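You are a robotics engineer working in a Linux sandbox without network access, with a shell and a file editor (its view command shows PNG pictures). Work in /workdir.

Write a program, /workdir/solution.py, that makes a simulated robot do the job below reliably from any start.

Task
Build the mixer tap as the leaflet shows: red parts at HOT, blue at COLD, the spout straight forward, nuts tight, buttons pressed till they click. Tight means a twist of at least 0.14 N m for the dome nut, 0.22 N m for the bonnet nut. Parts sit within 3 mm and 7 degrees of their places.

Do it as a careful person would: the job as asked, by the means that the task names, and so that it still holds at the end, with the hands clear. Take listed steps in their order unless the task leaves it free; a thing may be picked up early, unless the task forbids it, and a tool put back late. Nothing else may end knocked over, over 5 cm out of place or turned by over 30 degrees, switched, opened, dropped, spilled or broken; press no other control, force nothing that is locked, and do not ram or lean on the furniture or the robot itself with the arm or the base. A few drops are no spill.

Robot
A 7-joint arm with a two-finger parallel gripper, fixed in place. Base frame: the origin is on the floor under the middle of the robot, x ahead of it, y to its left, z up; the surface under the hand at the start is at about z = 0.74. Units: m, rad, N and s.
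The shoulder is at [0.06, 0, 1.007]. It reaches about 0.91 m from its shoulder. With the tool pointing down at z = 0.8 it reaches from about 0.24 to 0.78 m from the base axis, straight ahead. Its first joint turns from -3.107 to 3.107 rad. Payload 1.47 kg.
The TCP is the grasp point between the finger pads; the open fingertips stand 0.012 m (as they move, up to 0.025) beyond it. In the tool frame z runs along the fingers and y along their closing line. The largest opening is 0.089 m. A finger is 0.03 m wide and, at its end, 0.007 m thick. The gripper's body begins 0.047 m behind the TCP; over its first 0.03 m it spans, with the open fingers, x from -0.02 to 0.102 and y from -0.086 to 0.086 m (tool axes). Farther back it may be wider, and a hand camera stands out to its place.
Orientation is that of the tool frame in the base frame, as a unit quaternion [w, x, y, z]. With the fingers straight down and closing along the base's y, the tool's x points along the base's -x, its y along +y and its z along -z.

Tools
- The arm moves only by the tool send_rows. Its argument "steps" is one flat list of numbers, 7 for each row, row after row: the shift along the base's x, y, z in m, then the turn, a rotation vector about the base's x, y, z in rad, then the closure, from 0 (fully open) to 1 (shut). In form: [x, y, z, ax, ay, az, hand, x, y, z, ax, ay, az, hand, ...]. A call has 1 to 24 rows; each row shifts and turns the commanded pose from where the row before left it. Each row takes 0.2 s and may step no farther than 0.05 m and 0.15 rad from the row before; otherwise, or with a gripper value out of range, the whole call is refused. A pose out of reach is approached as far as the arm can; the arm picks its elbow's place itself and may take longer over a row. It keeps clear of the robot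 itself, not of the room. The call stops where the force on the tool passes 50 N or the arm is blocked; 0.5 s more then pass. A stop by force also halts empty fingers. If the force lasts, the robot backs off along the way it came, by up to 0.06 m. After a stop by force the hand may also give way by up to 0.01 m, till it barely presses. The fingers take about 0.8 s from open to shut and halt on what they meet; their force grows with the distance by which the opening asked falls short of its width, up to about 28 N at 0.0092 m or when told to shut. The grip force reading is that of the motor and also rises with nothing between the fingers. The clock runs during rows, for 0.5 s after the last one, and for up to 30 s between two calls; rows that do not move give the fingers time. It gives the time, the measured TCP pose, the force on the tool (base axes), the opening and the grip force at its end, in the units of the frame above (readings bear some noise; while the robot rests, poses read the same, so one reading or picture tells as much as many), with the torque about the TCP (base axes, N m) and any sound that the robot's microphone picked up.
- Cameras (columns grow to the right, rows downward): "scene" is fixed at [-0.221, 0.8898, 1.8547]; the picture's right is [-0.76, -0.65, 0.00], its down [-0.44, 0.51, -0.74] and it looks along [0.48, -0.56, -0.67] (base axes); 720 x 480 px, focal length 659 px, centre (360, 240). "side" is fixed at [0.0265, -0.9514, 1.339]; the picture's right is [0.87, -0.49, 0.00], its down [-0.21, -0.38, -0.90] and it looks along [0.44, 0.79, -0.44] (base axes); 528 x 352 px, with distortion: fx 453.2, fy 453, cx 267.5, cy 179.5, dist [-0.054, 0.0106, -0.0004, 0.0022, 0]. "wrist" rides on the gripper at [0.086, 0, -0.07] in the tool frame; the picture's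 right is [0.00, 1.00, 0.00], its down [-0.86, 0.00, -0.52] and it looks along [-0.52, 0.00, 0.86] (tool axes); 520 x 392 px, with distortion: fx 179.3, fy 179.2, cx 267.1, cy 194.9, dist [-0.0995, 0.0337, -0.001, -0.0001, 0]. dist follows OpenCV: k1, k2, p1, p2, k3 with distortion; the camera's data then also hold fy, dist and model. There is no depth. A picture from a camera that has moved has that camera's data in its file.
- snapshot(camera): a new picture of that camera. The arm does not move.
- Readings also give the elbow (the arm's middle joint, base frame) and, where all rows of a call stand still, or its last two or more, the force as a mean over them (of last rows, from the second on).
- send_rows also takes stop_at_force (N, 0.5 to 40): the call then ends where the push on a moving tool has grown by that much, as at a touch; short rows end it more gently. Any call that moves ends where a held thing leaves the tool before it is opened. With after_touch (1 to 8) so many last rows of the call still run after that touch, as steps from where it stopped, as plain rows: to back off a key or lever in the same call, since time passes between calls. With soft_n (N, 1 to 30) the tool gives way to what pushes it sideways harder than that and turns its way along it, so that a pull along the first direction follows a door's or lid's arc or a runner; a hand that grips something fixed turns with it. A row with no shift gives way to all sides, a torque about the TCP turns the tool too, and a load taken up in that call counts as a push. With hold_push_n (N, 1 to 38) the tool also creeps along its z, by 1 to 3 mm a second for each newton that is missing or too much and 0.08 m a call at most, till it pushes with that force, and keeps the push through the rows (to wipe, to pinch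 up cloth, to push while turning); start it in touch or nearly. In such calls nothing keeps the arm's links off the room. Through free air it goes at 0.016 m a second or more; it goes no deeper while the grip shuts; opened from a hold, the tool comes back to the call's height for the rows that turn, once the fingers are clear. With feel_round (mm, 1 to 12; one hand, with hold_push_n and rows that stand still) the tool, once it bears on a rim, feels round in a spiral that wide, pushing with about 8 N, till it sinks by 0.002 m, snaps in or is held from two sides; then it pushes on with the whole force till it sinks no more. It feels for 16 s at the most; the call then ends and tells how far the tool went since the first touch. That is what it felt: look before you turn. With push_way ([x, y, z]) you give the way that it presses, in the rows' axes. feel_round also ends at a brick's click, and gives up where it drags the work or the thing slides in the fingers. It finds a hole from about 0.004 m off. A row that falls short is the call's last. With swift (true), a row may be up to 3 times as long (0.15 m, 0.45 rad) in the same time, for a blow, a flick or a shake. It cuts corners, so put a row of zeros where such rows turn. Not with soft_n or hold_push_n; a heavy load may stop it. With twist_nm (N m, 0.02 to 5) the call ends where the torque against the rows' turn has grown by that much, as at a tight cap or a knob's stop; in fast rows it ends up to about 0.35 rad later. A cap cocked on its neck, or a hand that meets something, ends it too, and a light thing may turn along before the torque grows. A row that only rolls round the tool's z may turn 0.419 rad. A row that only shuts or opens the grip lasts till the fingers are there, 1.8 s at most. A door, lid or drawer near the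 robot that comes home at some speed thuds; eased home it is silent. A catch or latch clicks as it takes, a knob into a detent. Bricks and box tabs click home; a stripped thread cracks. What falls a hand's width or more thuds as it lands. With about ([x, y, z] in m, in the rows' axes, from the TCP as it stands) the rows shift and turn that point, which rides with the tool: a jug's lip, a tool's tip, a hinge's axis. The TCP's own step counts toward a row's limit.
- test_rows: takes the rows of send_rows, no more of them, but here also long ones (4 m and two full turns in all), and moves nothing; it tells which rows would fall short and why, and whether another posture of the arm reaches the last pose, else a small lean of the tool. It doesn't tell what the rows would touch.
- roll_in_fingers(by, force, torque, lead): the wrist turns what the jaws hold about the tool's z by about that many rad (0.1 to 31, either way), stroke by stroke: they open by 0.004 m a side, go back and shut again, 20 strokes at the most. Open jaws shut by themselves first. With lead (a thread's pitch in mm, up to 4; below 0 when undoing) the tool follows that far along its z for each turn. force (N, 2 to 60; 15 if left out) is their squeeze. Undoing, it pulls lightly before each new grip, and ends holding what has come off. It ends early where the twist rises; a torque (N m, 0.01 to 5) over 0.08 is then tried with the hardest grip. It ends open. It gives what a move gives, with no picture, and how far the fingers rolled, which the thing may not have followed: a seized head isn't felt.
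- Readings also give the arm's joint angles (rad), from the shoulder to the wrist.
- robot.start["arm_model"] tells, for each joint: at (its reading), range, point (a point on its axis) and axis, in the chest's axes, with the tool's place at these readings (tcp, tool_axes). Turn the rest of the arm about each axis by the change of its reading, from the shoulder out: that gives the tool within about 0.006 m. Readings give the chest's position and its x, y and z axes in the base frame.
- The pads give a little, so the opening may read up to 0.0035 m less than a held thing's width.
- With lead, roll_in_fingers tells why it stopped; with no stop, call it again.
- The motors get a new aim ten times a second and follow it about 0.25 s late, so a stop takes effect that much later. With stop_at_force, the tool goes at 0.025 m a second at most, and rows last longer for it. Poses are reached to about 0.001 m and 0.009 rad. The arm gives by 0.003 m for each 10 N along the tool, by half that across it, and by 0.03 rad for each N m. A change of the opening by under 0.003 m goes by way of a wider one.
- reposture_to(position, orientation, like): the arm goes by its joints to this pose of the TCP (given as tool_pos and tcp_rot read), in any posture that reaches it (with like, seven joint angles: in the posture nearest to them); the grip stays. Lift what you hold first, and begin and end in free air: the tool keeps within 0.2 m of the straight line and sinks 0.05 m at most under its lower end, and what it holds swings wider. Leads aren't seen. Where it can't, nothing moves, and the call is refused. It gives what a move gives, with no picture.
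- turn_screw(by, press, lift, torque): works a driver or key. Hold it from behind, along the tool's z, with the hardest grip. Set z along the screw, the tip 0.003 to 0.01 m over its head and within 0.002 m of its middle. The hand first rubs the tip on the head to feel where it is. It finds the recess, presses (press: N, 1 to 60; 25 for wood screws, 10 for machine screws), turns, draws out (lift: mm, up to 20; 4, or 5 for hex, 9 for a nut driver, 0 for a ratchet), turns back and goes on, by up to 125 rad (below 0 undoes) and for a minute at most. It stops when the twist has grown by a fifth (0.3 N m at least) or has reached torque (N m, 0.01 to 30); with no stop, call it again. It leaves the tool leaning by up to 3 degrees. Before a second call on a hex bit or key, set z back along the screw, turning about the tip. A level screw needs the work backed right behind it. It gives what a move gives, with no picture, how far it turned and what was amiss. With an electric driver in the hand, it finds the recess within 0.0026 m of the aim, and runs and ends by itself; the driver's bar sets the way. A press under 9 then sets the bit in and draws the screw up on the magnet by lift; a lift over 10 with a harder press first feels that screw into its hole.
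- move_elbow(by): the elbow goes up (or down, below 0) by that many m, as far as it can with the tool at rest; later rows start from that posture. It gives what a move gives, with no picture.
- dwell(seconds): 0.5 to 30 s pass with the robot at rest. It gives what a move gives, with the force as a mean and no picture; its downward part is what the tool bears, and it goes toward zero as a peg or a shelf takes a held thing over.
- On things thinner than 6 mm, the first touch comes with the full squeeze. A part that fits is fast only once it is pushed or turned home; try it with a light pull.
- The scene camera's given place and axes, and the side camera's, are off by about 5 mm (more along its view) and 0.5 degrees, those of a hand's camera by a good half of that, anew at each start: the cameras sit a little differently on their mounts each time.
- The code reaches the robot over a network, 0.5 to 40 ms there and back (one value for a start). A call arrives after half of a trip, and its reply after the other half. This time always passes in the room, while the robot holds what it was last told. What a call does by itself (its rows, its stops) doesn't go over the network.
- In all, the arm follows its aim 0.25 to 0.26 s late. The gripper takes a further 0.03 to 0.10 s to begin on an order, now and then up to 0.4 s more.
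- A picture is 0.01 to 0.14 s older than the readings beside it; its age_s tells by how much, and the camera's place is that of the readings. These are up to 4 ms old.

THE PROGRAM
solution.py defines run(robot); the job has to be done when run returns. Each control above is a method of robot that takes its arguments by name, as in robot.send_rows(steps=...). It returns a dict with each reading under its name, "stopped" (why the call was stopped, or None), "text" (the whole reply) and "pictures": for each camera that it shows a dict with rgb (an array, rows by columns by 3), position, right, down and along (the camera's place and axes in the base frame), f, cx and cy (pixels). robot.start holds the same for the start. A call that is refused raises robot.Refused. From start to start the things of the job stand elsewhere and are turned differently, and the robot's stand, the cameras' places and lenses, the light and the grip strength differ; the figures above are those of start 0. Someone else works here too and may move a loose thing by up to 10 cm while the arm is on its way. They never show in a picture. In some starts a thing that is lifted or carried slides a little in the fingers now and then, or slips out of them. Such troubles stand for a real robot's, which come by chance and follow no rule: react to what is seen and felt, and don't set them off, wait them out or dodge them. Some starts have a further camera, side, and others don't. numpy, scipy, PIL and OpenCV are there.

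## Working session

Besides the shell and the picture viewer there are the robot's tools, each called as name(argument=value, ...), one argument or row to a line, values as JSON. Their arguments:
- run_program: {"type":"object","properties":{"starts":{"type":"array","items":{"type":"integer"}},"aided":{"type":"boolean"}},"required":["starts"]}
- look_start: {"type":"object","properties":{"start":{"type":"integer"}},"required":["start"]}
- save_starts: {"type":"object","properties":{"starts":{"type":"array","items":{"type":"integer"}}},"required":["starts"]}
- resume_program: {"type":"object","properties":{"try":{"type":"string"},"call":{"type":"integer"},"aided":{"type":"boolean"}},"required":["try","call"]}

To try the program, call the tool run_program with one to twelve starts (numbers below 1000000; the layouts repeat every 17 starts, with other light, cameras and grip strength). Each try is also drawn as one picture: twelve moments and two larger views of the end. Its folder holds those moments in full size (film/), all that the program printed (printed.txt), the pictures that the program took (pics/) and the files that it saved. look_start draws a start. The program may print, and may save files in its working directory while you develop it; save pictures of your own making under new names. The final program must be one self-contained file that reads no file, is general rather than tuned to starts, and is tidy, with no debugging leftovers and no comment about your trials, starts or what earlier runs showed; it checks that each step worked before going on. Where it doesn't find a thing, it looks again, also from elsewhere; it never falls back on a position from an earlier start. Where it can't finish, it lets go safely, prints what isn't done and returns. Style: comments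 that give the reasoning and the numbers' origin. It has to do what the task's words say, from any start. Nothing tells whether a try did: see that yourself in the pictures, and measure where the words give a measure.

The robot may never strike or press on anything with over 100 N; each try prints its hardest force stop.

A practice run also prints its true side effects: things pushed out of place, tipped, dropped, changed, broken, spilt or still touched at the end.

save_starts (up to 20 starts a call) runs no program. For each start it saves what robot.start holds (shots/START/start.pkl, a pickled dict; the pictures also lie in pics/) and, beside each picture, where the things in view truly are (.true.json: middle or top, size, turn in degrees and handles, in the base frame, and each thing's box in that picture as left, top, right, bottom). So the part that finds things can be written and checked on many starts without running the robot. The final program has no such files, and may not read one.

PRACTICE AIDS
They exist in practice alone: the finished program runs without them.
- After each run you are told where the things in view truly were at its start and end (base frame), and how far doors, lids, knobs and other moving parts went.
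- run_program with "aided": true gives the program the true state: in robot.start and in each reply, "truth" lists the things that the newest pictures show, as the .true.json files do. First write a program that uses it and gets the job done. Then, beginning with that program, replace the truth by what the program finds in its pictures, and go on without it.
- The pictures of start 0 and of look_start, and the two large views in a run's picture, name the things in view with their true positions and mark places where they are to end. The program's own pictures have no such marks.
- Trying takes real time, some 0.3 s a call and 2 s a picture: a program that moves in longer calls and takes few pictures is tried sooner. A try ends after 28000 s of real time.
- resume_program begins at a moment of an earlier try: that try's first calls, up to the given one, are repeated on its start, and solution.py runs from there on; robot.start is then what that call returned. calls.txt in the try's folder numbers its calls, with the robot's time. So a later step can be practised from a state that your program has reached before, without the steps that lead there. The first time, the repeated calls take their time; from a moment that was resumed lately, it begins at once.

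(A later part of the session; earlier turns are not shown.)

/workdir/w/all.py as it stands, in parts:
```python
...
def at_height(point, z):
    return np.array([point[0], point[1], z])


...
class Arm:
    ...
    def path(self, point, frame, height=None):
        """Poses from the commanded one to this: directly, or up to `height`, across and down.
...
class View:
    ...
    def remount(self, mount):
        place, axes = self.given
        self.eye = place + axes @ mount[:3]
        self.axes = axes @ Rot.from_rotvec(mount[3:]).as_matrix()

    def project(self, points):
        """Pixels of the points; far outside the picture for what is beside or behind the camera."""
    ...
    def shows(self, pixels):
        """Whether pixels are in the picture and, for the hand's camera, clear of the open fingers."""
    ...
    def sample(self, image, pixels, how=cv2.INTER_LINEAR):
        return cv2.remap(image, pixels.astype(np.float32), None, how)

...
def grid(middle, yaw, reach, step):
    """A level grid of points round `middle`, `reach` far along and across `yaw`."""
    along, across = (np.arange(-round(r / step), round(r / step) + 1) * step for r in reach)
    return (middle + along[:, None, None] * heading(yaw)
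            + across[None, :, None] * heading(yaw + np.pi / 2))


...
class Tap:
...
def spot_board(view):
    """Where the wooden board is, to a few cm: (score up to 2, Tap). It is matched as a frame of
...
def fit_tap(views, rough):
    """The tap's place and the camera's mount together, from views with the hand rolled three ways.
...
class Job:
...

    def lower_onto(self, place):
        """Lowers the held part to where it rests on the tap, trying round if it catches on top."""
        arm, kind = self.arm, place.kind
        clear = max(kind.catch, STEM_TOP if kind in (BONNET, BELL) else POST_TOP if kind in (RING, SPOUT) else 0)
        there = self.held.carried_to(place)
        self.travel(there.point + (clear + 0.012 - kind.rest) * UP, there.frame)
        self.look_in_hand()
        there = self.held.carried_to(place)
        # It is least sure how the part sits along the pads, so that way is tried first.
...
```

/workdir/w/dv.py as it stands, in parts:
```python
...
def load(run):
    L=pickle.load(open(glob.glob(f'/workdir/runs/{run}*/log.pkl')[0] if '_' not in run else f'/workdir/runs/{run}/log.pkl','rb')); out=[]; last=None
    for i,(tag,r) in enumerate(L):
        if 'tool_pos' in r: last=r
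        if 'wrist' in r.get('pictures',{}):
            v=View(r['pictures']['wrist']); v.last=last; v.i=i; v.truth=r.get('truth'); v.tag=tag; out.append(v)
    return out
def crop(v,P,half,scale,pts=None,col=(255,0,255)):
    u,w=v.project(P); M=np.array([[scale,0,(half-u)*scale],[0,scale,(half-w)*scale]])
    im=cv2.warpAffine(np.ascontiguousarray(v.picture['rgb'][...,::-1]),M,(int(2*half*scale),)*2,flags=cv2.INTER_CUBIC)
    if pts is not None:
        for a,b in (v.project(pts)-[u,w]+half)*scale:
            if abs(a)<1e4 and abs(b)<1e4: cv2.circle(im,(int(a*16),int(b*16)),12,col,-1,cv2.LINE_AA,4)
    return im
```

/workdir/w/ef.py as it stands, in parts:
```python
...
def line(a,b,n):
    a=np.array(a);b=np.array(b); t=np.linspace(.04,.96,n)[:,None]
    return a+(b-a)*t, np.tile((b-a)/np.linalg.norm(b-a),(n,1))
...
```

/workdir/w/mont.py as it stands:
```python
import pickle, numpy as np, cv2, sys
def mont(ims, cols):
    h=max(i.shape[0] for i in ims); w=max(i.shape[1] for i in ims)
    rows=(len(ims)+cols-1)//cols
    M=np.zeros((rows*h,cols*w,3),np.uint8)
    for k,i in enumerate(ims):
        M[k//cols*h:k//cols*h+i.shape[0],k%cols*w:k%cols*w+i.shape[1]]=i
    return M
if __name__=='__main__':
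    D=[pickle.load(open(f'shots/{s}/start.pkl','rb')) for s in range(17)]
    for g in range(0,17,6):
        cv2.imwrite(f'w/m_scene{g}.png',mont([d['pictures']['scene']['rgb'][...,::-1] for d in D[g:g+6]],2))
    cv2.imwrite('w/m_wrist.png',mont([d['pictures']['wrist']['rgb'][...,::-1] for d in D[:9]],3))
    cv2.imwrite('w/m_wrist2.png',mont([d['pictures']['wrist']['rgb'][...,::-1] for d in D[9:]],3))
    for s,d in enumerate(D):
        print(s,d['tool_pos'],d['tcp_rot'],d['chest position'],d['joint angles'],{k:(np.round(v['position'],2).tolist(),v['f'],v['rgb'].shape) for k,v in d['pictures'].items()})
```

View /tmp/a.png

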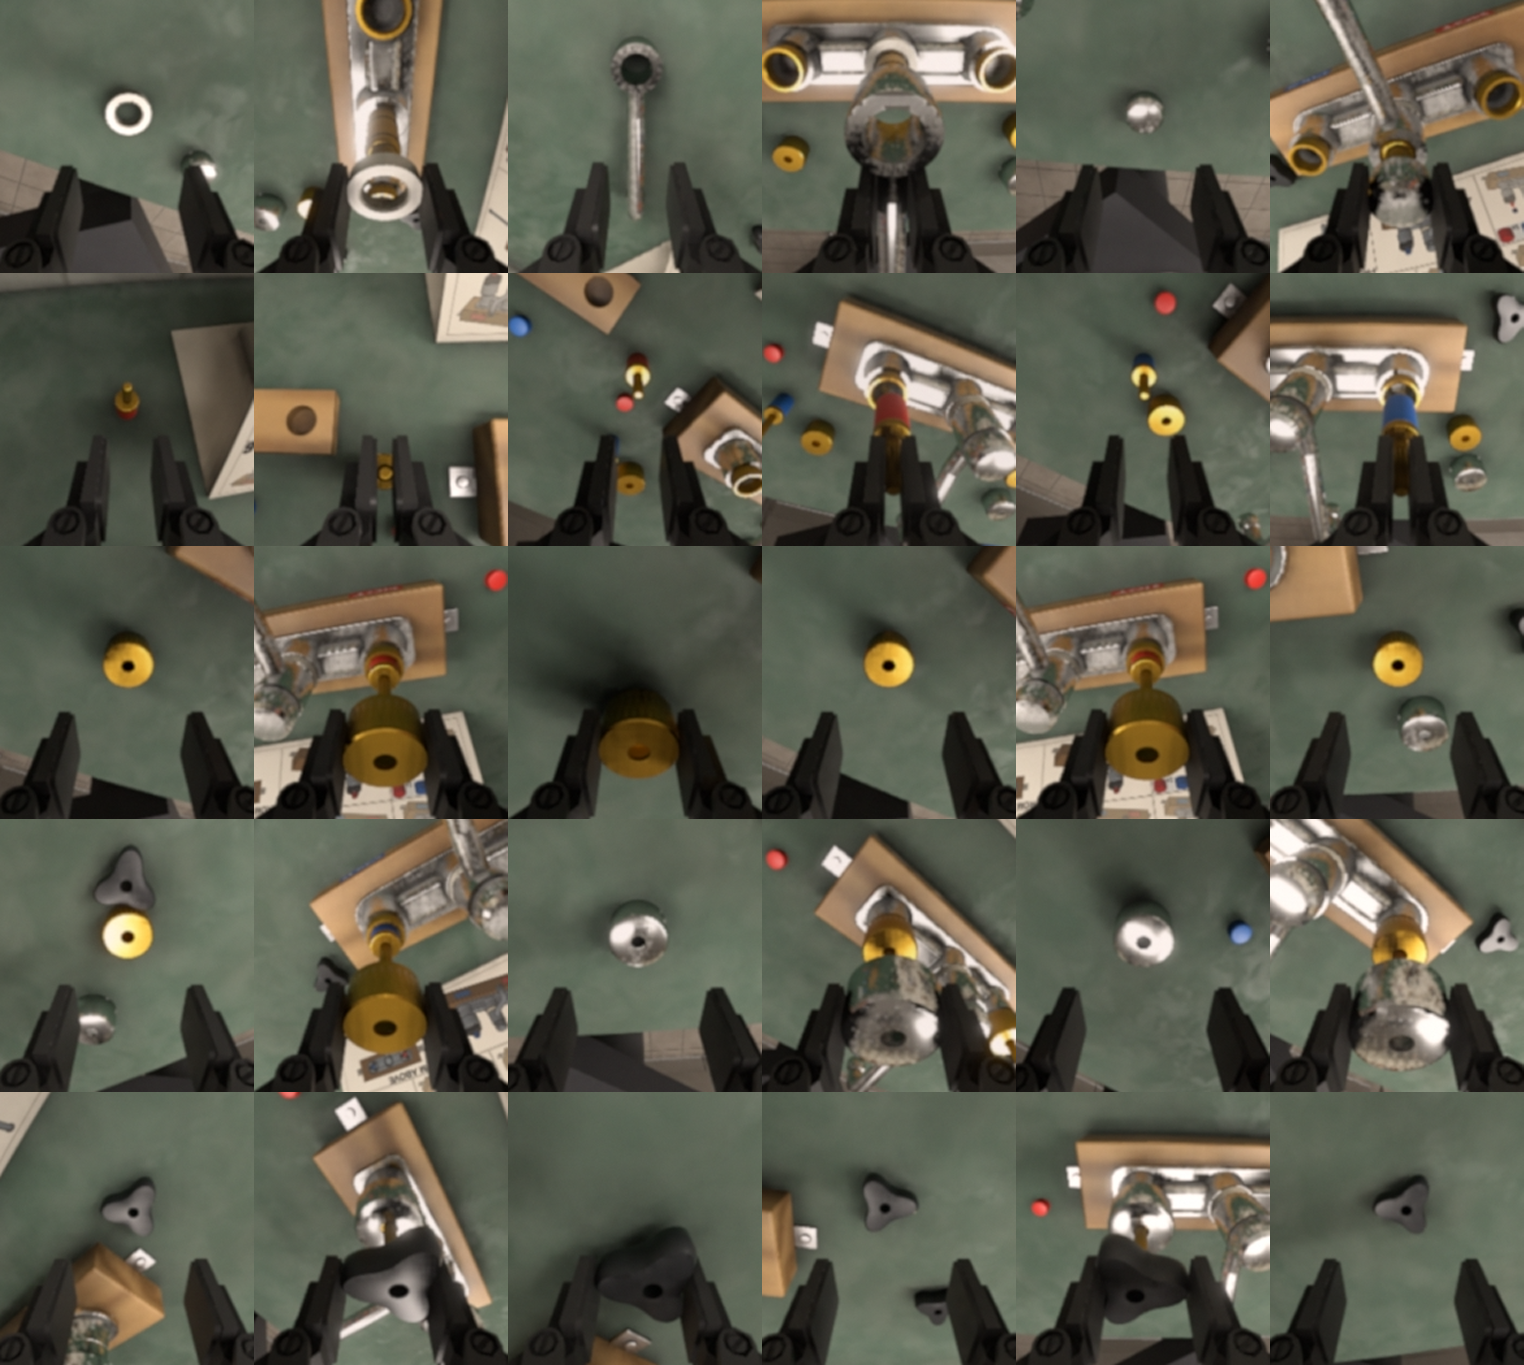

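```bash
cd /workdir/runs; for d in 016_* 015_*; do echo "## $d"; grep -E "left the tool|TROUBLE|TILTED|MOVED|thud" $d/dbg.txt | cut -c1-230 | head -12; grep inhand $d/dbg.txt | python3 -c "
import sys,re
for l in sys.stdin:
    m=re.search(r'\[([-\d. ]+)\] tilt ([\d.]+)',l)
    v=list(map(float,m.group(1).split()))
    if max(map(abs,v))>1.6 or 2<float(m.group(2))<20: print('   ',l.strip())
"; done
```

```text
## 016_start18
[82] TILTED {'name': 'swing spout', 'centre': [0.344, 0.332, 0.755], 'size': [0.037, 0.179, 0.047], 'yaw': 130.0, 'tilt': 90, 'foot_top_z': [0.731, 0.778]}
[146] TILTED {'name': 'swing spout', 'centre': [0.344, 0.332, 0.755], 'size': [0.037, 0.179, 0.047], 'yaw': 130.0, 'tilt': 90, 'foot_top_z': [0.731, 0.778]}
[159] TILTED {'name': 'swing spout', 'centre': [0.344, 0.332, 0.755], 'size': [0.037, 0.179, 0.047], 'yaw': 130.0, 'tilt': 90, 'foot_top_z': [0.731, 0.778]}
[172] TILTED {'name': 'swing spout', 'centre': [0.344, 0.332, 0.755], 'size': [0.037, 0.179, 0.047], 'yaw': 130.0, 'tilt': 90, 'foot_top_z': [0.731, 0.778]}
[172] MOVED bonnet nut [-0.005 -0.002  0.   ]
[175] TROUBLE a finger met something at the bonnet nut []
[177] TILTED {'name': 'swing spout', 'centre': [0.345, 0.335, 0.754], 'size': [0.037, 0.179, 0.047], 'yaw': 129.0, 'tilt': 90, 'foot_top_z': [0.731, 0.778]}
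[179] TILTED {'name': 'swing spout', 'centre': [0.345, 0.335, 0.754], 'size': [0.037, 0.179, 0.047], 'yaw': 129.0, 'tilt': 90, 'foot_top_z': [0.731, 0.778]}
[181] TILTED {'name': 'swing spout', 'centre': [0.345, 0.335, 0.754], 'size': [0.037, 0.179, 0.047], 'yaw': 129.0, 'tilt': 90, 'foot_top_z': [0.731, 0.778]}
[183] TILTED {'name': 'swing spout', 'centre': [0.345, 0.335, 0.754], 'size': [0.037, 0.179, 0.047], 'yaw': 129.0, 'tilt': 90, 'foot_top_z': [0.731, 0.778]}
[185] TILTED {'name': 'swing spout', 'centre': [0.345, 0.335, 0.754], 'size': [0.037, 0.179, 0.047], 'yaw': 129.0, 'tilt': 90, 'foot_top_z': [0.731, 0.778]}
[187] TILTED {'name': 'swing spout', 'centre': [0.345, 0.335, 0.754], 'size': [0.037, 0.179, 0.047], 'yaw': 129.0, 'tilt': 90, 'foot_top_z': [0.731, 0.778]}
    [34] inhand handle [ 3.9 -4.3  0.1] tilt 0 open 0.0429
    [392] inhand handle [ 1.3 -4.6  0.3] tilt 0 open 0.0431
    [415] inhand handle [-3.6  4.5  0.2] tilt 0 open 0.0428
## 016_start20
## 016_start21
[79] MOVED spout [-0.0062 -0.002   0.    ]
[173] TROUBLE a free move was stopped: out of reach []
    [43] inhand handle [ 3.6 -3.9  0.1] tilt 0 open 0.0432
    [334] inhand handle [ 5.  -4.4  0.1] tilt 0 open 0.0428
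    [347] inhand handle [-3.6 -4.5 -0.4] tilt 0 open 0.0432
## 016_start22
[133] TROUBLE not seen red cartridge []
[153] TROUBLE not seen red cartridge []
[173] TROUBLE not seen red cartridge []
[193] TROUBLE not seen red cartridge []
[213] TROUBLE not seen red cartridge []
[233] TROUBLE not seen red cartridge []
## 016_start23
[273] TROUBLE the hand has no room at the handle []
[291] TROUBLE the hand has no room at the handle []
[309] TROUBLE the hand has no room at the handle []
[327] TROUBLE the hand has no room at the handle []
[345] TROUBLE the hand has no room at the handle []
[363] TROUBLE the hand has no room at the handle []
    [61] inhand dome nut [-0.3  0.5  1.8] tilt 1 open 0.0304
    [160] inhand bonnet nut [0.3 0.6 2.2] tilt 0 open 0.038
    [265] inhand handle [-4.4  3.7  0. ] tilt 0 open 0.043
## 016_start24
## 016_start25
    [276] inhand handle [ 5.2 -3.8  0.2] tilt 0 open 0.0428
    [289] inhand handle [-4.4  3.7 -0.1] tilt 0 open 0.0433
## 016_start26
[26] TROUBLE the hand has no room at the handle []
[44] TROUBLE the hand has no room at the handle []
[62] TROUBLE the hand has no room at the handle []
[80] TROUBLE the hand has no room at the handle []
[98] TROUBLE the hand has no room at the handle []
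[116] TROUBLE the hand has no room at the handle []
[134] TROUBLE the hand has no room at the handle []
[152] TROUBLE the hand has no room at the handle []
[170] TROUBLE the hand has no room at the handle []
[188] TROUBLE the hand has no room at the handle []
[206] TROUBLE the hand has no room at the handle []
[224] TROUBLE the hand has no room at the handle []
    [303] inhand handle [-4.  -3.7  0.2] tilt 0 open 0.0432
    [436] inhand red cartridge [ 0.4 -0.4 17.4] tilt 0 open 0.008
    [564] inhand handle [-4.6 -3.8  0.3] tilt 0 open 0.0428
    [577] inhand handle [0.5 4.5 0.2] tilt 0 open 0.0429
## 016_start27
[214] TROUBLE the bonnet nut would not go on []
[281]   NOTE ['travel', 'follow', 'send'] ['time: 379.4', 'opening: 0.0', 'stopped in row 8: the held thing left the tool; the commanded pose is now the measured one']
[281] TROUBLE a free move was stopped: stopped in row 8: the held thing left the tool; the commanded pose is now the measured one []
[411] TROUBLE the handle would not go on []
    [217] inhand bonnet nut [-2.2 -0.2  6.5] tilt 2 open 0.0382
    [369] inhand handle [9.5 4.6 0.3] tilt 0 open 0.0424
    [414] inhand handle [8.8 4.8 0.7] tilt 1 open 0.0424
    [442] inhand handle [0.5 3.7 0.1] tilt 0 open 0.0432
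    [455] inhand handle [-4.4  4.2  3.2] tilt 5 open 0.0431
## 016_start28
[280]   NOTE ['travel', 'follow', 'send'] ['time: 426.0', 'opening: 0.0001', 'stopped in row 8: the held thing left the tool; the commanded pose is now the measured one']
[280] TROUBLE a free move was stopped: stopped in row 8: the held thing left the tool; the commanded pose is now the measured one []
[282] TILTED {'name': 'three-wing handle', 'centre': [0.672, 0.082, 0.75], 'size': [0.043, 0.049, 0.02], 'yaw': 148.0, 'tilt': 180, 'foot_top_z': [0.74, 0.76]}
[284] TILTED {'name': 'three-wing handle', 'centre': [0.672, 0.082, 0.75], 'size': [0.043, 0.049, 0.02], 'yaw': 148.0, 'tilt': 180, 'foot_top_z': [0.74, 0.76]}
[286] TILTED {'name': 'three-wing handle', 'centre': [0.672, 0.082, 0.75], 'size': [0.043, 0.049, 0.02], 'yaw': 148.0, 'tilt': 180, 'foot_top_z': [0.74, 0.76]}
[288] TILTED {'name': 'three-wing handle', 'centre': [0.672, 0.082, 0.75], 'size': [0.043, 0.049, 0.02], 'yaw': 148.0, 'tilt': 180, 'foot_top_z': [0.74, 0.76]}
[290] TILTED {'name': 'three-wing handle', 'centre': [0.672, 0.082, 0.75], 'size': [0.043, 0.049, 0.02], 'yaw': 148.0, 'tilt': 180, 'foot_top_z': [0.74, 0.76]}
[292] TILTED {'name': 'three-wing handle', 'centre': [0.672, 0.082, 0.75], 'size': [0.043, 0.049, 0.02], 'yaw': 148.0, 'tilt': 180, 'foot_top_z': [0.74, 0.76]}
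[294] TILTED {'name': 'three-wing handle', 'centre': [0.672, 0.082, 0.75], 'size': [0.043, 0.049, 0.02], 'yaw': 148.0, 'tilt': 180, 'foot_top_z': [0.74, 0.76]}
[296] TILTED {'name': 'three-wing handle', 'centre': [0.672, 0.082, 0.75], 'size': [0.043, 0.049, 0.02], 'yaw': 148.0, 'tilt': 180, 'foot_top_z': [0.74, 0.76]}
[298] TILTED {'name': 'three-wing handle', 'centre': [0.672, 0.082, 0.75], 'size': [0.043, 0.049, 0.02], 'yaw': 148.0, 'tilt': 180, 'foot_top_z': [0.74, 0.76]}
[298] TROUBLE no handle was found []
    [264] inhand handle [-4.3  3.5  0.1] tilt 0 open 0.0435
## 016_start29
[79]   NOTE ['travel', 'follow', 'send'] ['time: 109.8', 'opening: 0.0', 'heard: thud', 'stopped in row 9: the held thing left the tool; the commanded pose is now the measured one']
[79] TROUBLE a free move was stopped: stopped in row 9: the held thing left the tool; the commanded pose is now the measured one ['heard: thud']
[107] lower dome nut (0, 0) 4 above rest 0.1 err [0.1 0.3] [1.0, -1.3, -0.3] ['heard: thud']
[109] turn 5.28 of 5.28 None [0.0, 0.06, 0.05] [5.0, -1.1, 0.1] 27.8 0.9 ['heard: thud']
[114] turn 5.40 of 5.40 None [0.09, 0.0, 0.0] [4.7, 2.3, -0.1] 14.6 0.8988 ['heard: thud']
[119] turn 5.40 of 5.40 None [0.06, -0.01, 0.05] [4.9, 2.7, -0.2] 13.9 0.8976 ['heard: thud']
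[124] turn 5.40 of 5.40 None [0.11, 0.0, 0.0] [4.4, 1.1, 0.3] 14.5 0.8959 ['heard: thud']
[129] turn 5.40 of 5.40 None [0.09, -0.04, 0.04] [5.0, 3.6, 0.7] 14.8 0.8944 ['heard: thud']
[134] turn 5.40 of 5.40 None [-0.01, -0.02, 0.04] [3.4, -1.7, 1.6] 15.0 0.8935 ['heard: thud']
[139] turn 5.40 of 5.40 None [0.04, -0.01, 0.02] [1.6, 1.5, 0.0] 14.2 0.8915 ['heard: thud']
[144] turn 0.98 of 5.40 stopped in row 4: the torque grew by the amount asked; the commanded pose is now the measured one [-0.03, 0.0, -0.15] [0.5, 0.0, -0.2] 15.4 0.8908 ['heard: thud']
[149] turn 0.02 of 1.50 stopped in row 2: the torque grew by the amount asked; the commanded pose is now the measured one [-0.04, -0.04, -0.24] [-0.4, -0.9, 0.8] 27.7 0.8917 ['heard: thud']
    [33] inhand handle [-0.4  4.3 -0.4] tilt 0 open 0.0432
    [43] inhand bonnet nut [0.3 0.2 4.1] tilt 0 open 0.0379
    [305] inhand handle [ 0.3  3.6 -0.1] tilt 0 open 0.0429
    [318] inhand handle [ 0.6  4.3 -0.4] tilt 0 open 0.0427
## 016_start32
[160]   NOTE ['travel', 'follow', 'send'] ['time: 240.6', 'opening: 0.0', 'heard: thud', 'stopped in row 11: the held thing left the tool; the commanded pose is now the measured one']
[160] TROUBLE a free move was stopped: stopped in row 11: the held thing left the tool; the commanded pose is now the measured one ['heard: thud']
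[162] TILTED {'name': 'valve cartridge', 'centre': [0.175, 0.569, 0.751], 'size': [0.022, 0.022, 0.074], 'yaw': 146.0, 'tilt': 90, 'foot_top_z': [0.736, 0.766]}
[164] TILTED {'name': 'valve cartridge', 'centre': [0.175, 0.569, 0.751], 'size': [0.022, 0.022, 0.074], 'yaw': 146.0, 'tilt': 90, 'foot_top_z': [0.736, 0.766]}
[166] TILTED {'name': 'valve cartridge', 'centre': [0.175, 0.569, 0.751], 'size': [0.022, 0.022, 0.074], 'yaw': 146.0, 'tilt': 90, 'foot_top_z': [0.736, 0.766]}
[168] TILTED {'name': 'valve cartridge', 'centre': [0.175, 0.569, 0.751], 'size': [0.022, 0.022, 0.074], 'yaw': 146.0, 'tilt': 90, 'foot_top_z': [0.736, 0.766]}
[170] TILTED {'name': 'valve cartridge', 'centre': [0.175, 0.569, 0.751], 'size': [0.022, 0.022, 0.074], 'yaw': 146.0, 'tilt': 90, 'foot_top_z': [0.736, 0.766]}
[172] TILTED {'name': 'valve cartridge', 'centre': [0.175, 0.569, 0.751], 'size': [0.022, 0.022, 0.074], 'yaw': 146.0, 'tilt': 90, 'foot_top_z': [0.736, 0.766]}
[174] TILTED {'name': 'valve cartridge', 'centre': [0.175, 0.569, 0.751], 'size': [0.022, 0.022, 0.074], 'yaw': 146.0, 'tilt': 90, 'foot_top_z': [0.736, 0.766]}
[176] TILTED {'name': 'valve cartridge', 'centre': [0.175, 0.569, 0.751], 'size': [0.022, 0.022, 0.074], 'yaw': 146.0, 'tilt': 90, 'foot_top_z': [0.736, 0.766]}
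[178] TILTED {'name': 'valve cartridge', 'centre': [0.175, 0.569, 0.751], 'size': [0.022, 0.022, 0.074], 'yaw': 146.0, 'tilt': 90, 'foot_top_z': [0.736, 0.766]}
[178] TROUBLE no red cartridge was found ['heard: thud']
## 015_start0
[57] TROUBLE the fingers did not find the spout []
[82] TROUBLE the fingers did not find the spout []
    [336] inhand handle [ 0.1 -4.4  0. ] tilt 0 open 0.0432
    [349] inhand handle [ 4.9 -4.1 -0.1] tilt 0 open 0.0428
## 015_start13
[71] TROUBLE the fingers did not find the spout []
[106] TROUBLE the fingers did not find the spout []
    [338] inhand handle [-3.8  4.4  0.5] tilt 1 open 0.0427
    [355] inhand handle [-4.8  4.4  0.2] tilt 0 open 0.0427
## 015_start2
[58] TROUBLE the fingers did not find the spout []
    [284] inhand handle [ 0.7 -4.4  0.2] tilt 0 open 0.043
    [298] inhand handle [ 5.2 -4.1  0.4] tilt 0 open 0.0427
```

```bash
cd /workdir/w; cat > m1.py <<'E'
from dv import *
ims=[]
for run in ['016_start25','016_start29']:
  V=load(run); seen=set()
  names={}
  for l in open(f'/workdir/runs/{run}/dbg.txt'):
    if 'inhand' in l: names[int(l[1:l.index(']')])-1]=l.split('inhand ')[1].split(' [')[0]
  for v in V:
    n=names.get(v.i)
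    if n and n not in seen and 'blue' not in n and v.tag[2][-3]=='lower_onto':
        seen.add(n); im=np.ascontiguousarray(v.picture['rgb'][155:295,212:322,::-1]); im=(255*(im/255.)**.7).astype(np.uint8)
        ims.append(cv2.resize(im,None,fx=3.3,fy=3.3,interpolation=cv2.INTER_CUBIC))
cv2.imwrite('/tmp/a.png',mont(ims[:8],4));cv2.imwrite('/tmp/b.png',mont(ims[8:],4))
E
python3 m1.py
```

```text
(no output)
```

View /tmp/a.png

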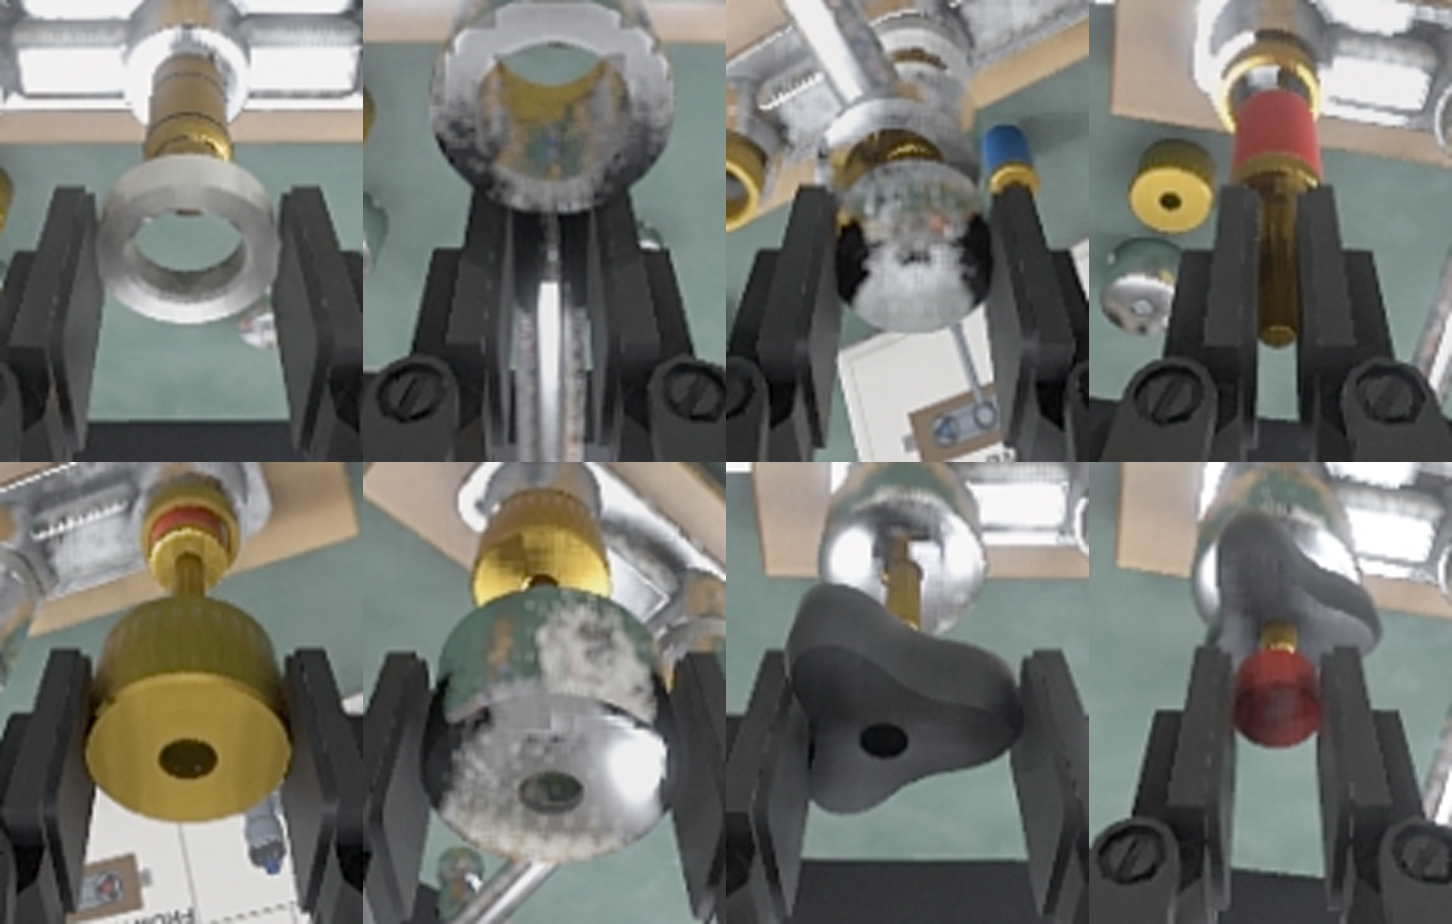

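```bash
cd /workdir/w; cp -r src src_v1; cat > m1.py <<'E'
from dv import *
ims=[]
for run in ['016_start25','016_start29','016_start18','016_start24']:
  V=load(run)
  for v in V[:60]:
    for t in v.truth or []:
        if 'spout' in t['name'] and t['foot_top_z'][0]<.75:
            c=np.array(t['centre']); d=v.eye-c; px=v.project(c)
            if v.shows(px) and np.linalg.norm(d)<.42 and 60<px[0]<460 and px[1]>40:
                ims.append((np.hypot(*d[:2])/np.linalg.norm(d)**2+(3 if t['tilt']>40 and len(ims)%5==0 else 0),crop(v,c,179*.11/np.linalg.norm(d),380/2/(179*.11/np.linalg.norm(d)))))
ims.sort(key=lambda a:-a[0])
cv2.imwrite('/tmp/a.png',mont([i[1] for i in ims[:12]],4))
E
python3 m1.py; grep -E "spout" ../runs/016_start{18,26,21,25,23}/dbg.txt | grep -v TILT | cut -c1-200
```

```text
../runs/016_start18/dbg.txt:[53] == fit spout 0
../runs/016_start18/dbg.txt:[53] == move spout [ 0.244 -0.394  0.74 ]
../runs/016_start18/dbg.txt:[58] grip spout 0.016 28.1
../runs/016_start18/dbg.txt:[62] inhand spout [-0.4 -0.1 -0.3] tilt 0 open 0.016
../runs/016_start18/dbg.txt:[70] grip spout 0.0161 28.4
../runs/016_start18/dbg.txt:[72] inhand spout [ 1.  -0.1 -0.1] tilt 0 open 0.0161
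../runs/016_start18/dbg.txt:[75] lower spout (0, 0) 5 above rest 30.4 err [ 0.8 -0.2] [-0.8, -1.0, -0.9] []
../runs/016_start18/dbg.txt:[76] lower spout (0, 0) 7.5 above rest 29.8 err [ 0.9 -0.3] [0.4, -0.1, -1.0] []
../runs/016_start18/dbg.txt:[77] lower spout (0, 0) 10 above rest 29.3 err [0.6 0.1] [-3.4, -2.5, 1.1] []
../runs/016_start26/dbg.txt:[344] == fit spout 0
../runs/016_start26/dbg.txt:[349] grip spout 0.0158 28.2
../runs/016_start26/dbg.txt:[351] inhand spout [ 0.1 -0.6  0.4] tilt 0 open 0.0158
../runs/016_start26/dbg.txt:[354] lower spout (0, 0) 5 above rest 30.1 err [1.3 0.9] [-1.6, 0.5, -1.0] []
../runs/016_start26/dbg.txt:[355] lower spout (0, 0) 7.5 above rest 29.8 err [1.4 0.9] [-0.7, 1.0, -0.5] []
../runs/016_start26/dbg.txt:[356] lower spout (0, 0) 10 above rest 29.6 err [2.  0.9] [-0.3, 0.5, -1.4] []
../runs/016_start21/dbg.txt:[65] == fit spout 0
../runs/016_start21/dbg.txt:[65] == move spout [ 0.061 -0.23   0.74 ]
../runs/016_start21/dbg.txt:[70] grip spout 0.0165 27.9
../runs/016_start21/dbg.txt:[74] inhand spout [-0.2  0.7  0.7] tilt 0 open 0.0165
../runs/016_start21/dbg.txt:[79] MOVED spout [-0.0062 -0.002   0.    ]
../runs/016_start21/dbg.txt:[82] grip spout 0.0159 28.2
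../runs/016_start21/dbg.txt:[84] inhand spout [ 0.1 -0.3 -0.2] tilt 0 open 0.0159
../runs/016_start21/dbg.txt:[87] lower spout (0, 0) 5 above rest -0.3 err [ 0.2 -0.2] [-0.8, 0.7, 0.6] []
../runs/016_start25/dbg.txt:[56] == fit spout 0
../runs/016_start25/dbg.txt:[61] grip spout 0.016 27.8
../runs/016_start25/dbg.txt:[63] inhand spout [ 0.2 -0.  -0. ] tilt 0 open 0.016
../runs/016_start25/dbg.txt:[66] lower spout (0, 0) 5 above rest 30.0 err [ 0.6 -0.3] [-2.3, 1.2, -0.5] []
../runs/016_start25/dbg.txt:[67] lower spout (0, 0) 7.5 above rest 29.9 err [ 0.6 -0.5] [-0.3, 0.4, -0.8] []
../runs/016_start25/dbg.txt:[68] lower spout (0, 0) 10 above rest 29.3 err [ 0.6 -0.3] [-0.4, 0.0, -1.0] []
../runs/016_start23/dbg.txt:[39] == fit spout 0
../runs/016_start23/dbg.txt:[44] grip spout 0.0161 28.3
../runs/016_start23/dbg.txt:[46] inhand spout [-0.1  0.7  0.7] tilt 0 open 0.0161
../runs/016_start23/dbg.txt:[49] lower spout (0, 0) 5 above rest 29.5 err [0.4 0.2] [-2.0, 2.1, -0.5] []
../runs/016_start23/dbg.txt:[50] lower spout (0, 0) 7.5 above rest -1.6 err [ 0.4 -0.4] [-4.0, 3.1, 1.7] []
```

View /tmp/a.png

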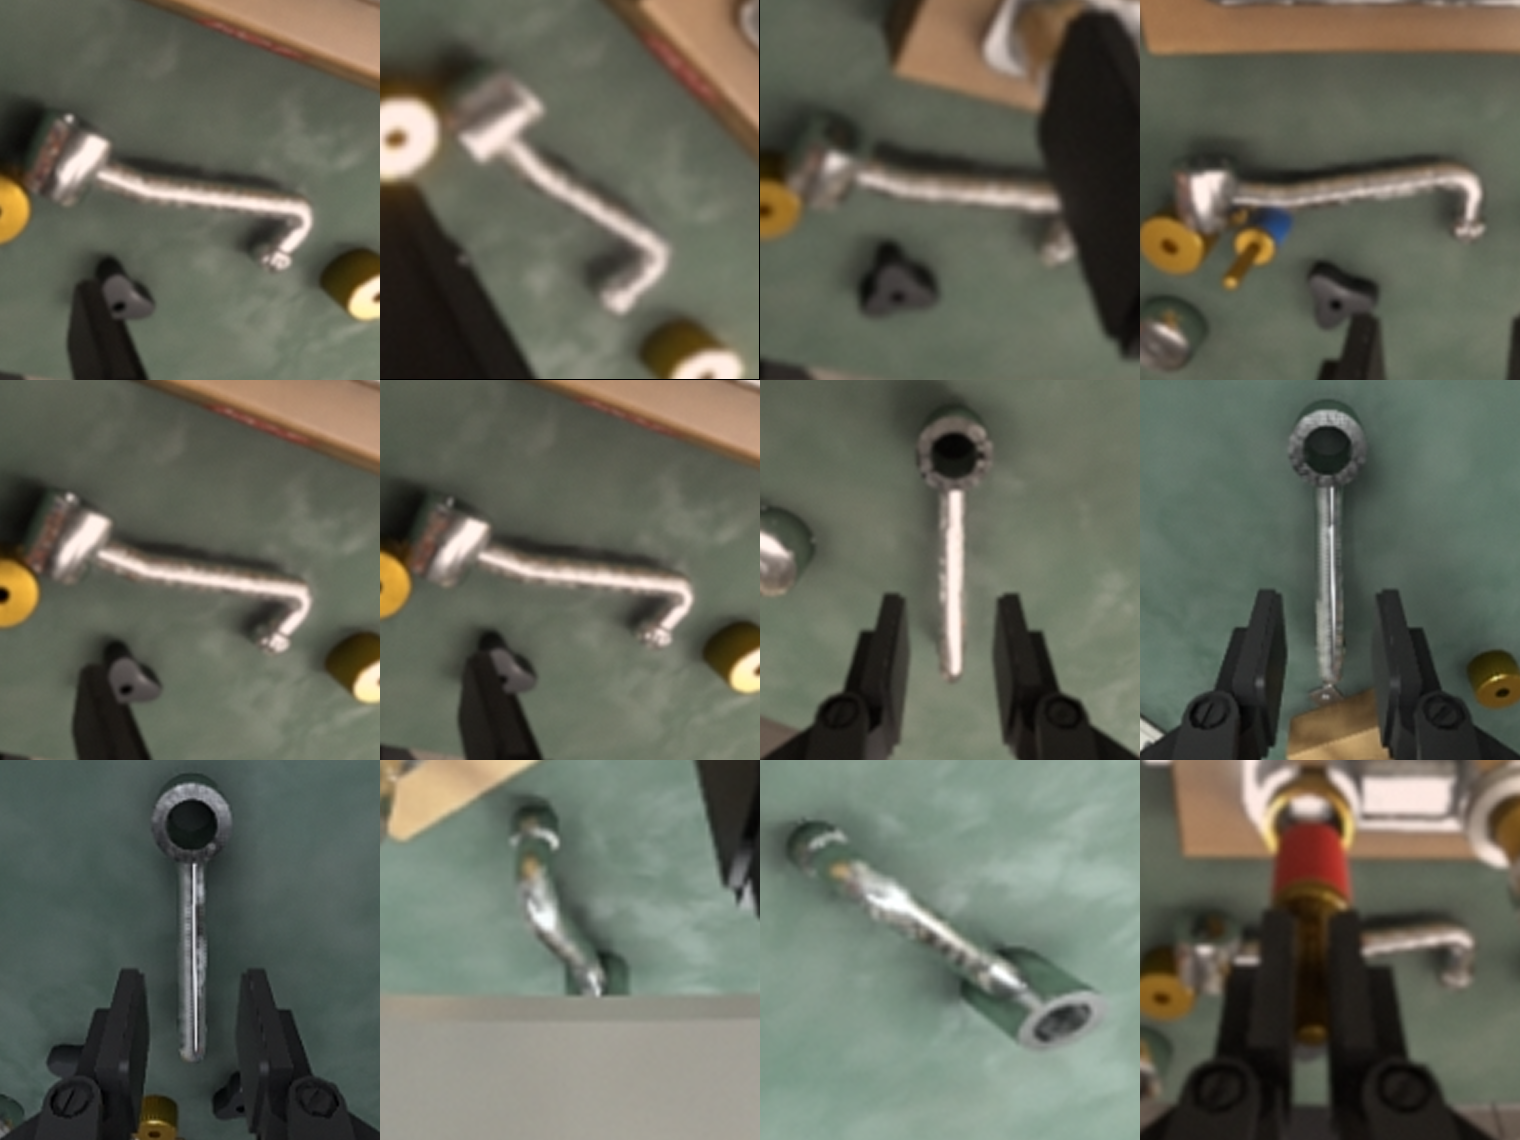

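```bash
cd /workdir/w; cat >> dv.py <<'E'
def loadm(run):
    import os
    f=f'/tmp/cache_{run}.pkl'; V=load(run)
    if os.path.exists(f): mid,yaw,mount=pickle.load(open(f,'rb'))
    else:
        tap,mount,_=fit_tap(V[:4],max((spot_board(v) for v in V[1:4]),key=lambda s:s[0])[1]); mid,yaw=tap.middle,tap.yaw
        pickle.dump((mid,yaw,mount),open(f,'wb'))
    for v in V: v.remount(mount)
    return V,Tap(mid,yaw)
RUNS=sorted(d.split('/')[-2] for d in glob.glob('/workdir/runs/01[56]_*/log.pkl'))
E
cat > m1.py <<'E'
from dv import *
V,tap=loadm('016_start18'); ims=[]
for v in V:
    for t in v.truth or []:
        if 'spout' in t['name'] and t['tilt']>40:
            c=np.array(t['centre']); d=v.eye-c; px=v.project(c)
            if v.shows(px): ims.append((np.hypot(*d[:2])+.3*d[2],v,c,t))
ims.sort(key=lambda a:a[0]); out=[]
for _,v,c,t in ims[:2]:
    print(v.eye-c,t)
    y=np.radians(t['yaw']-90)
    P=grid(at_height(c,.754),y-np.pi/2,(.04,.1),.00015)
    im=v.sample(v.picture['rgb'],v.project(P),cv2.INTER_CUBIC)[...,::-1].copy()
    for k in range(-10,11):
        x=int(im.shape[1]/2+k*10/.15); cv2.line(im,(x,0),(x,im.shape[0]),(255,0,255) if k%5==0 else (120,120,0),1)
        x=int(im.shape[0]/2+k*10/.15); cv2.line(im,(0,x),(im.shape[1],x),(255,0,255) if k%5==0 else (120,120,0),1)
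    out.append(im)
cv2.imwrite('/tmp/a.png',np.vstack(out))
for r in RUNS: loadm(r)
E
python3 m1.py
```

```text
[0.047  0.0199 0.2338] {'name': 'swing spout', 'centre': [0.344, 0.332, 0.755], 'size': [0.037, 0.179, 0.047], 'yaw': 130.0, 'tilt': 90, 'foot_top_z': [0.731, 0.778]}
[0.0446 0.0221 0.2723] {'name': 'swing spout', 'centre': [0.344, 0.332, 0.755], 'size': [0.037, 0.179, 0.047], 'yaw': 130.0, 'tilt': 90, 'foot_top_z': [0.731, 0.778]}
```

View /tmp/a.png

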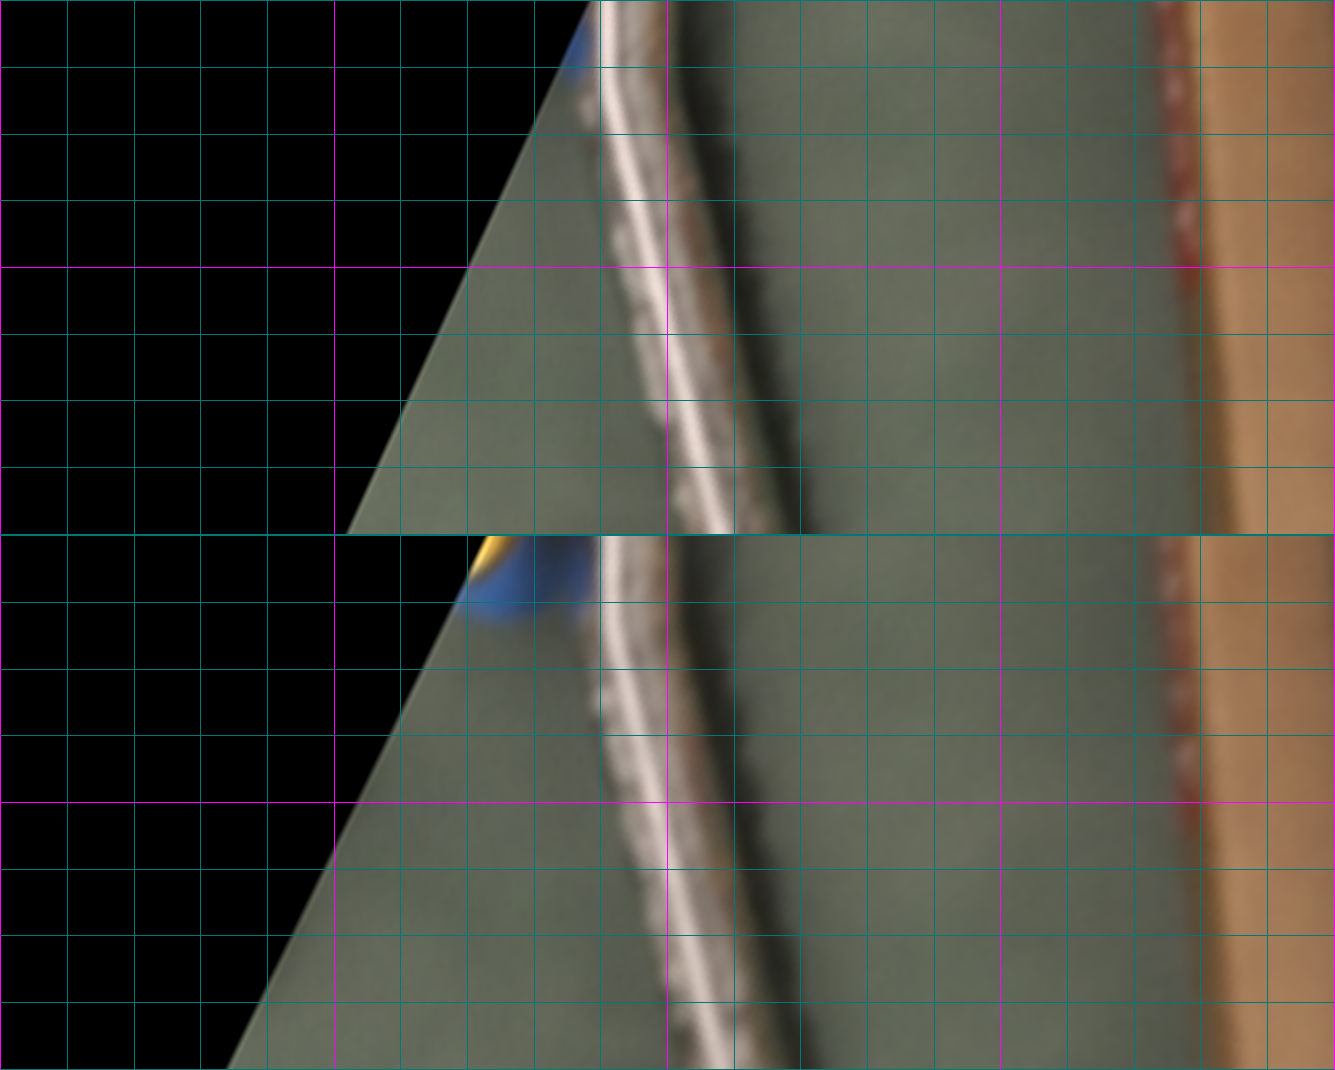

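```bash
cd /workdir/w; sed -i 's/y-np.pi\/2,(.04,.1)/y,(.04,.1)/; s/ims\[:2\]/ims[1:3]/; s/^for r in RUNS.*//' m1.py; python3 m1.py
```

```text
[0.0446 0.0221 0.2723] {'name': 'swing spout', 'centre': [0.344, 0.332, 0.755], 'size': [0.037, 0.179, 0.047], 'yaw': 130.0, 'tilt': 90, 'foot_top_z': [0.731, 0.778]}
[-0.0057  0.0645  0.2438] {'name': 'swing spout', 'centre': [0.341, 0.343, 0.754], 'size': [0.037, 0.179, 0.047], 'yaw': 122.0, 'tilt': 90, 'foot_top_z': [0.731, 0.778]}
```

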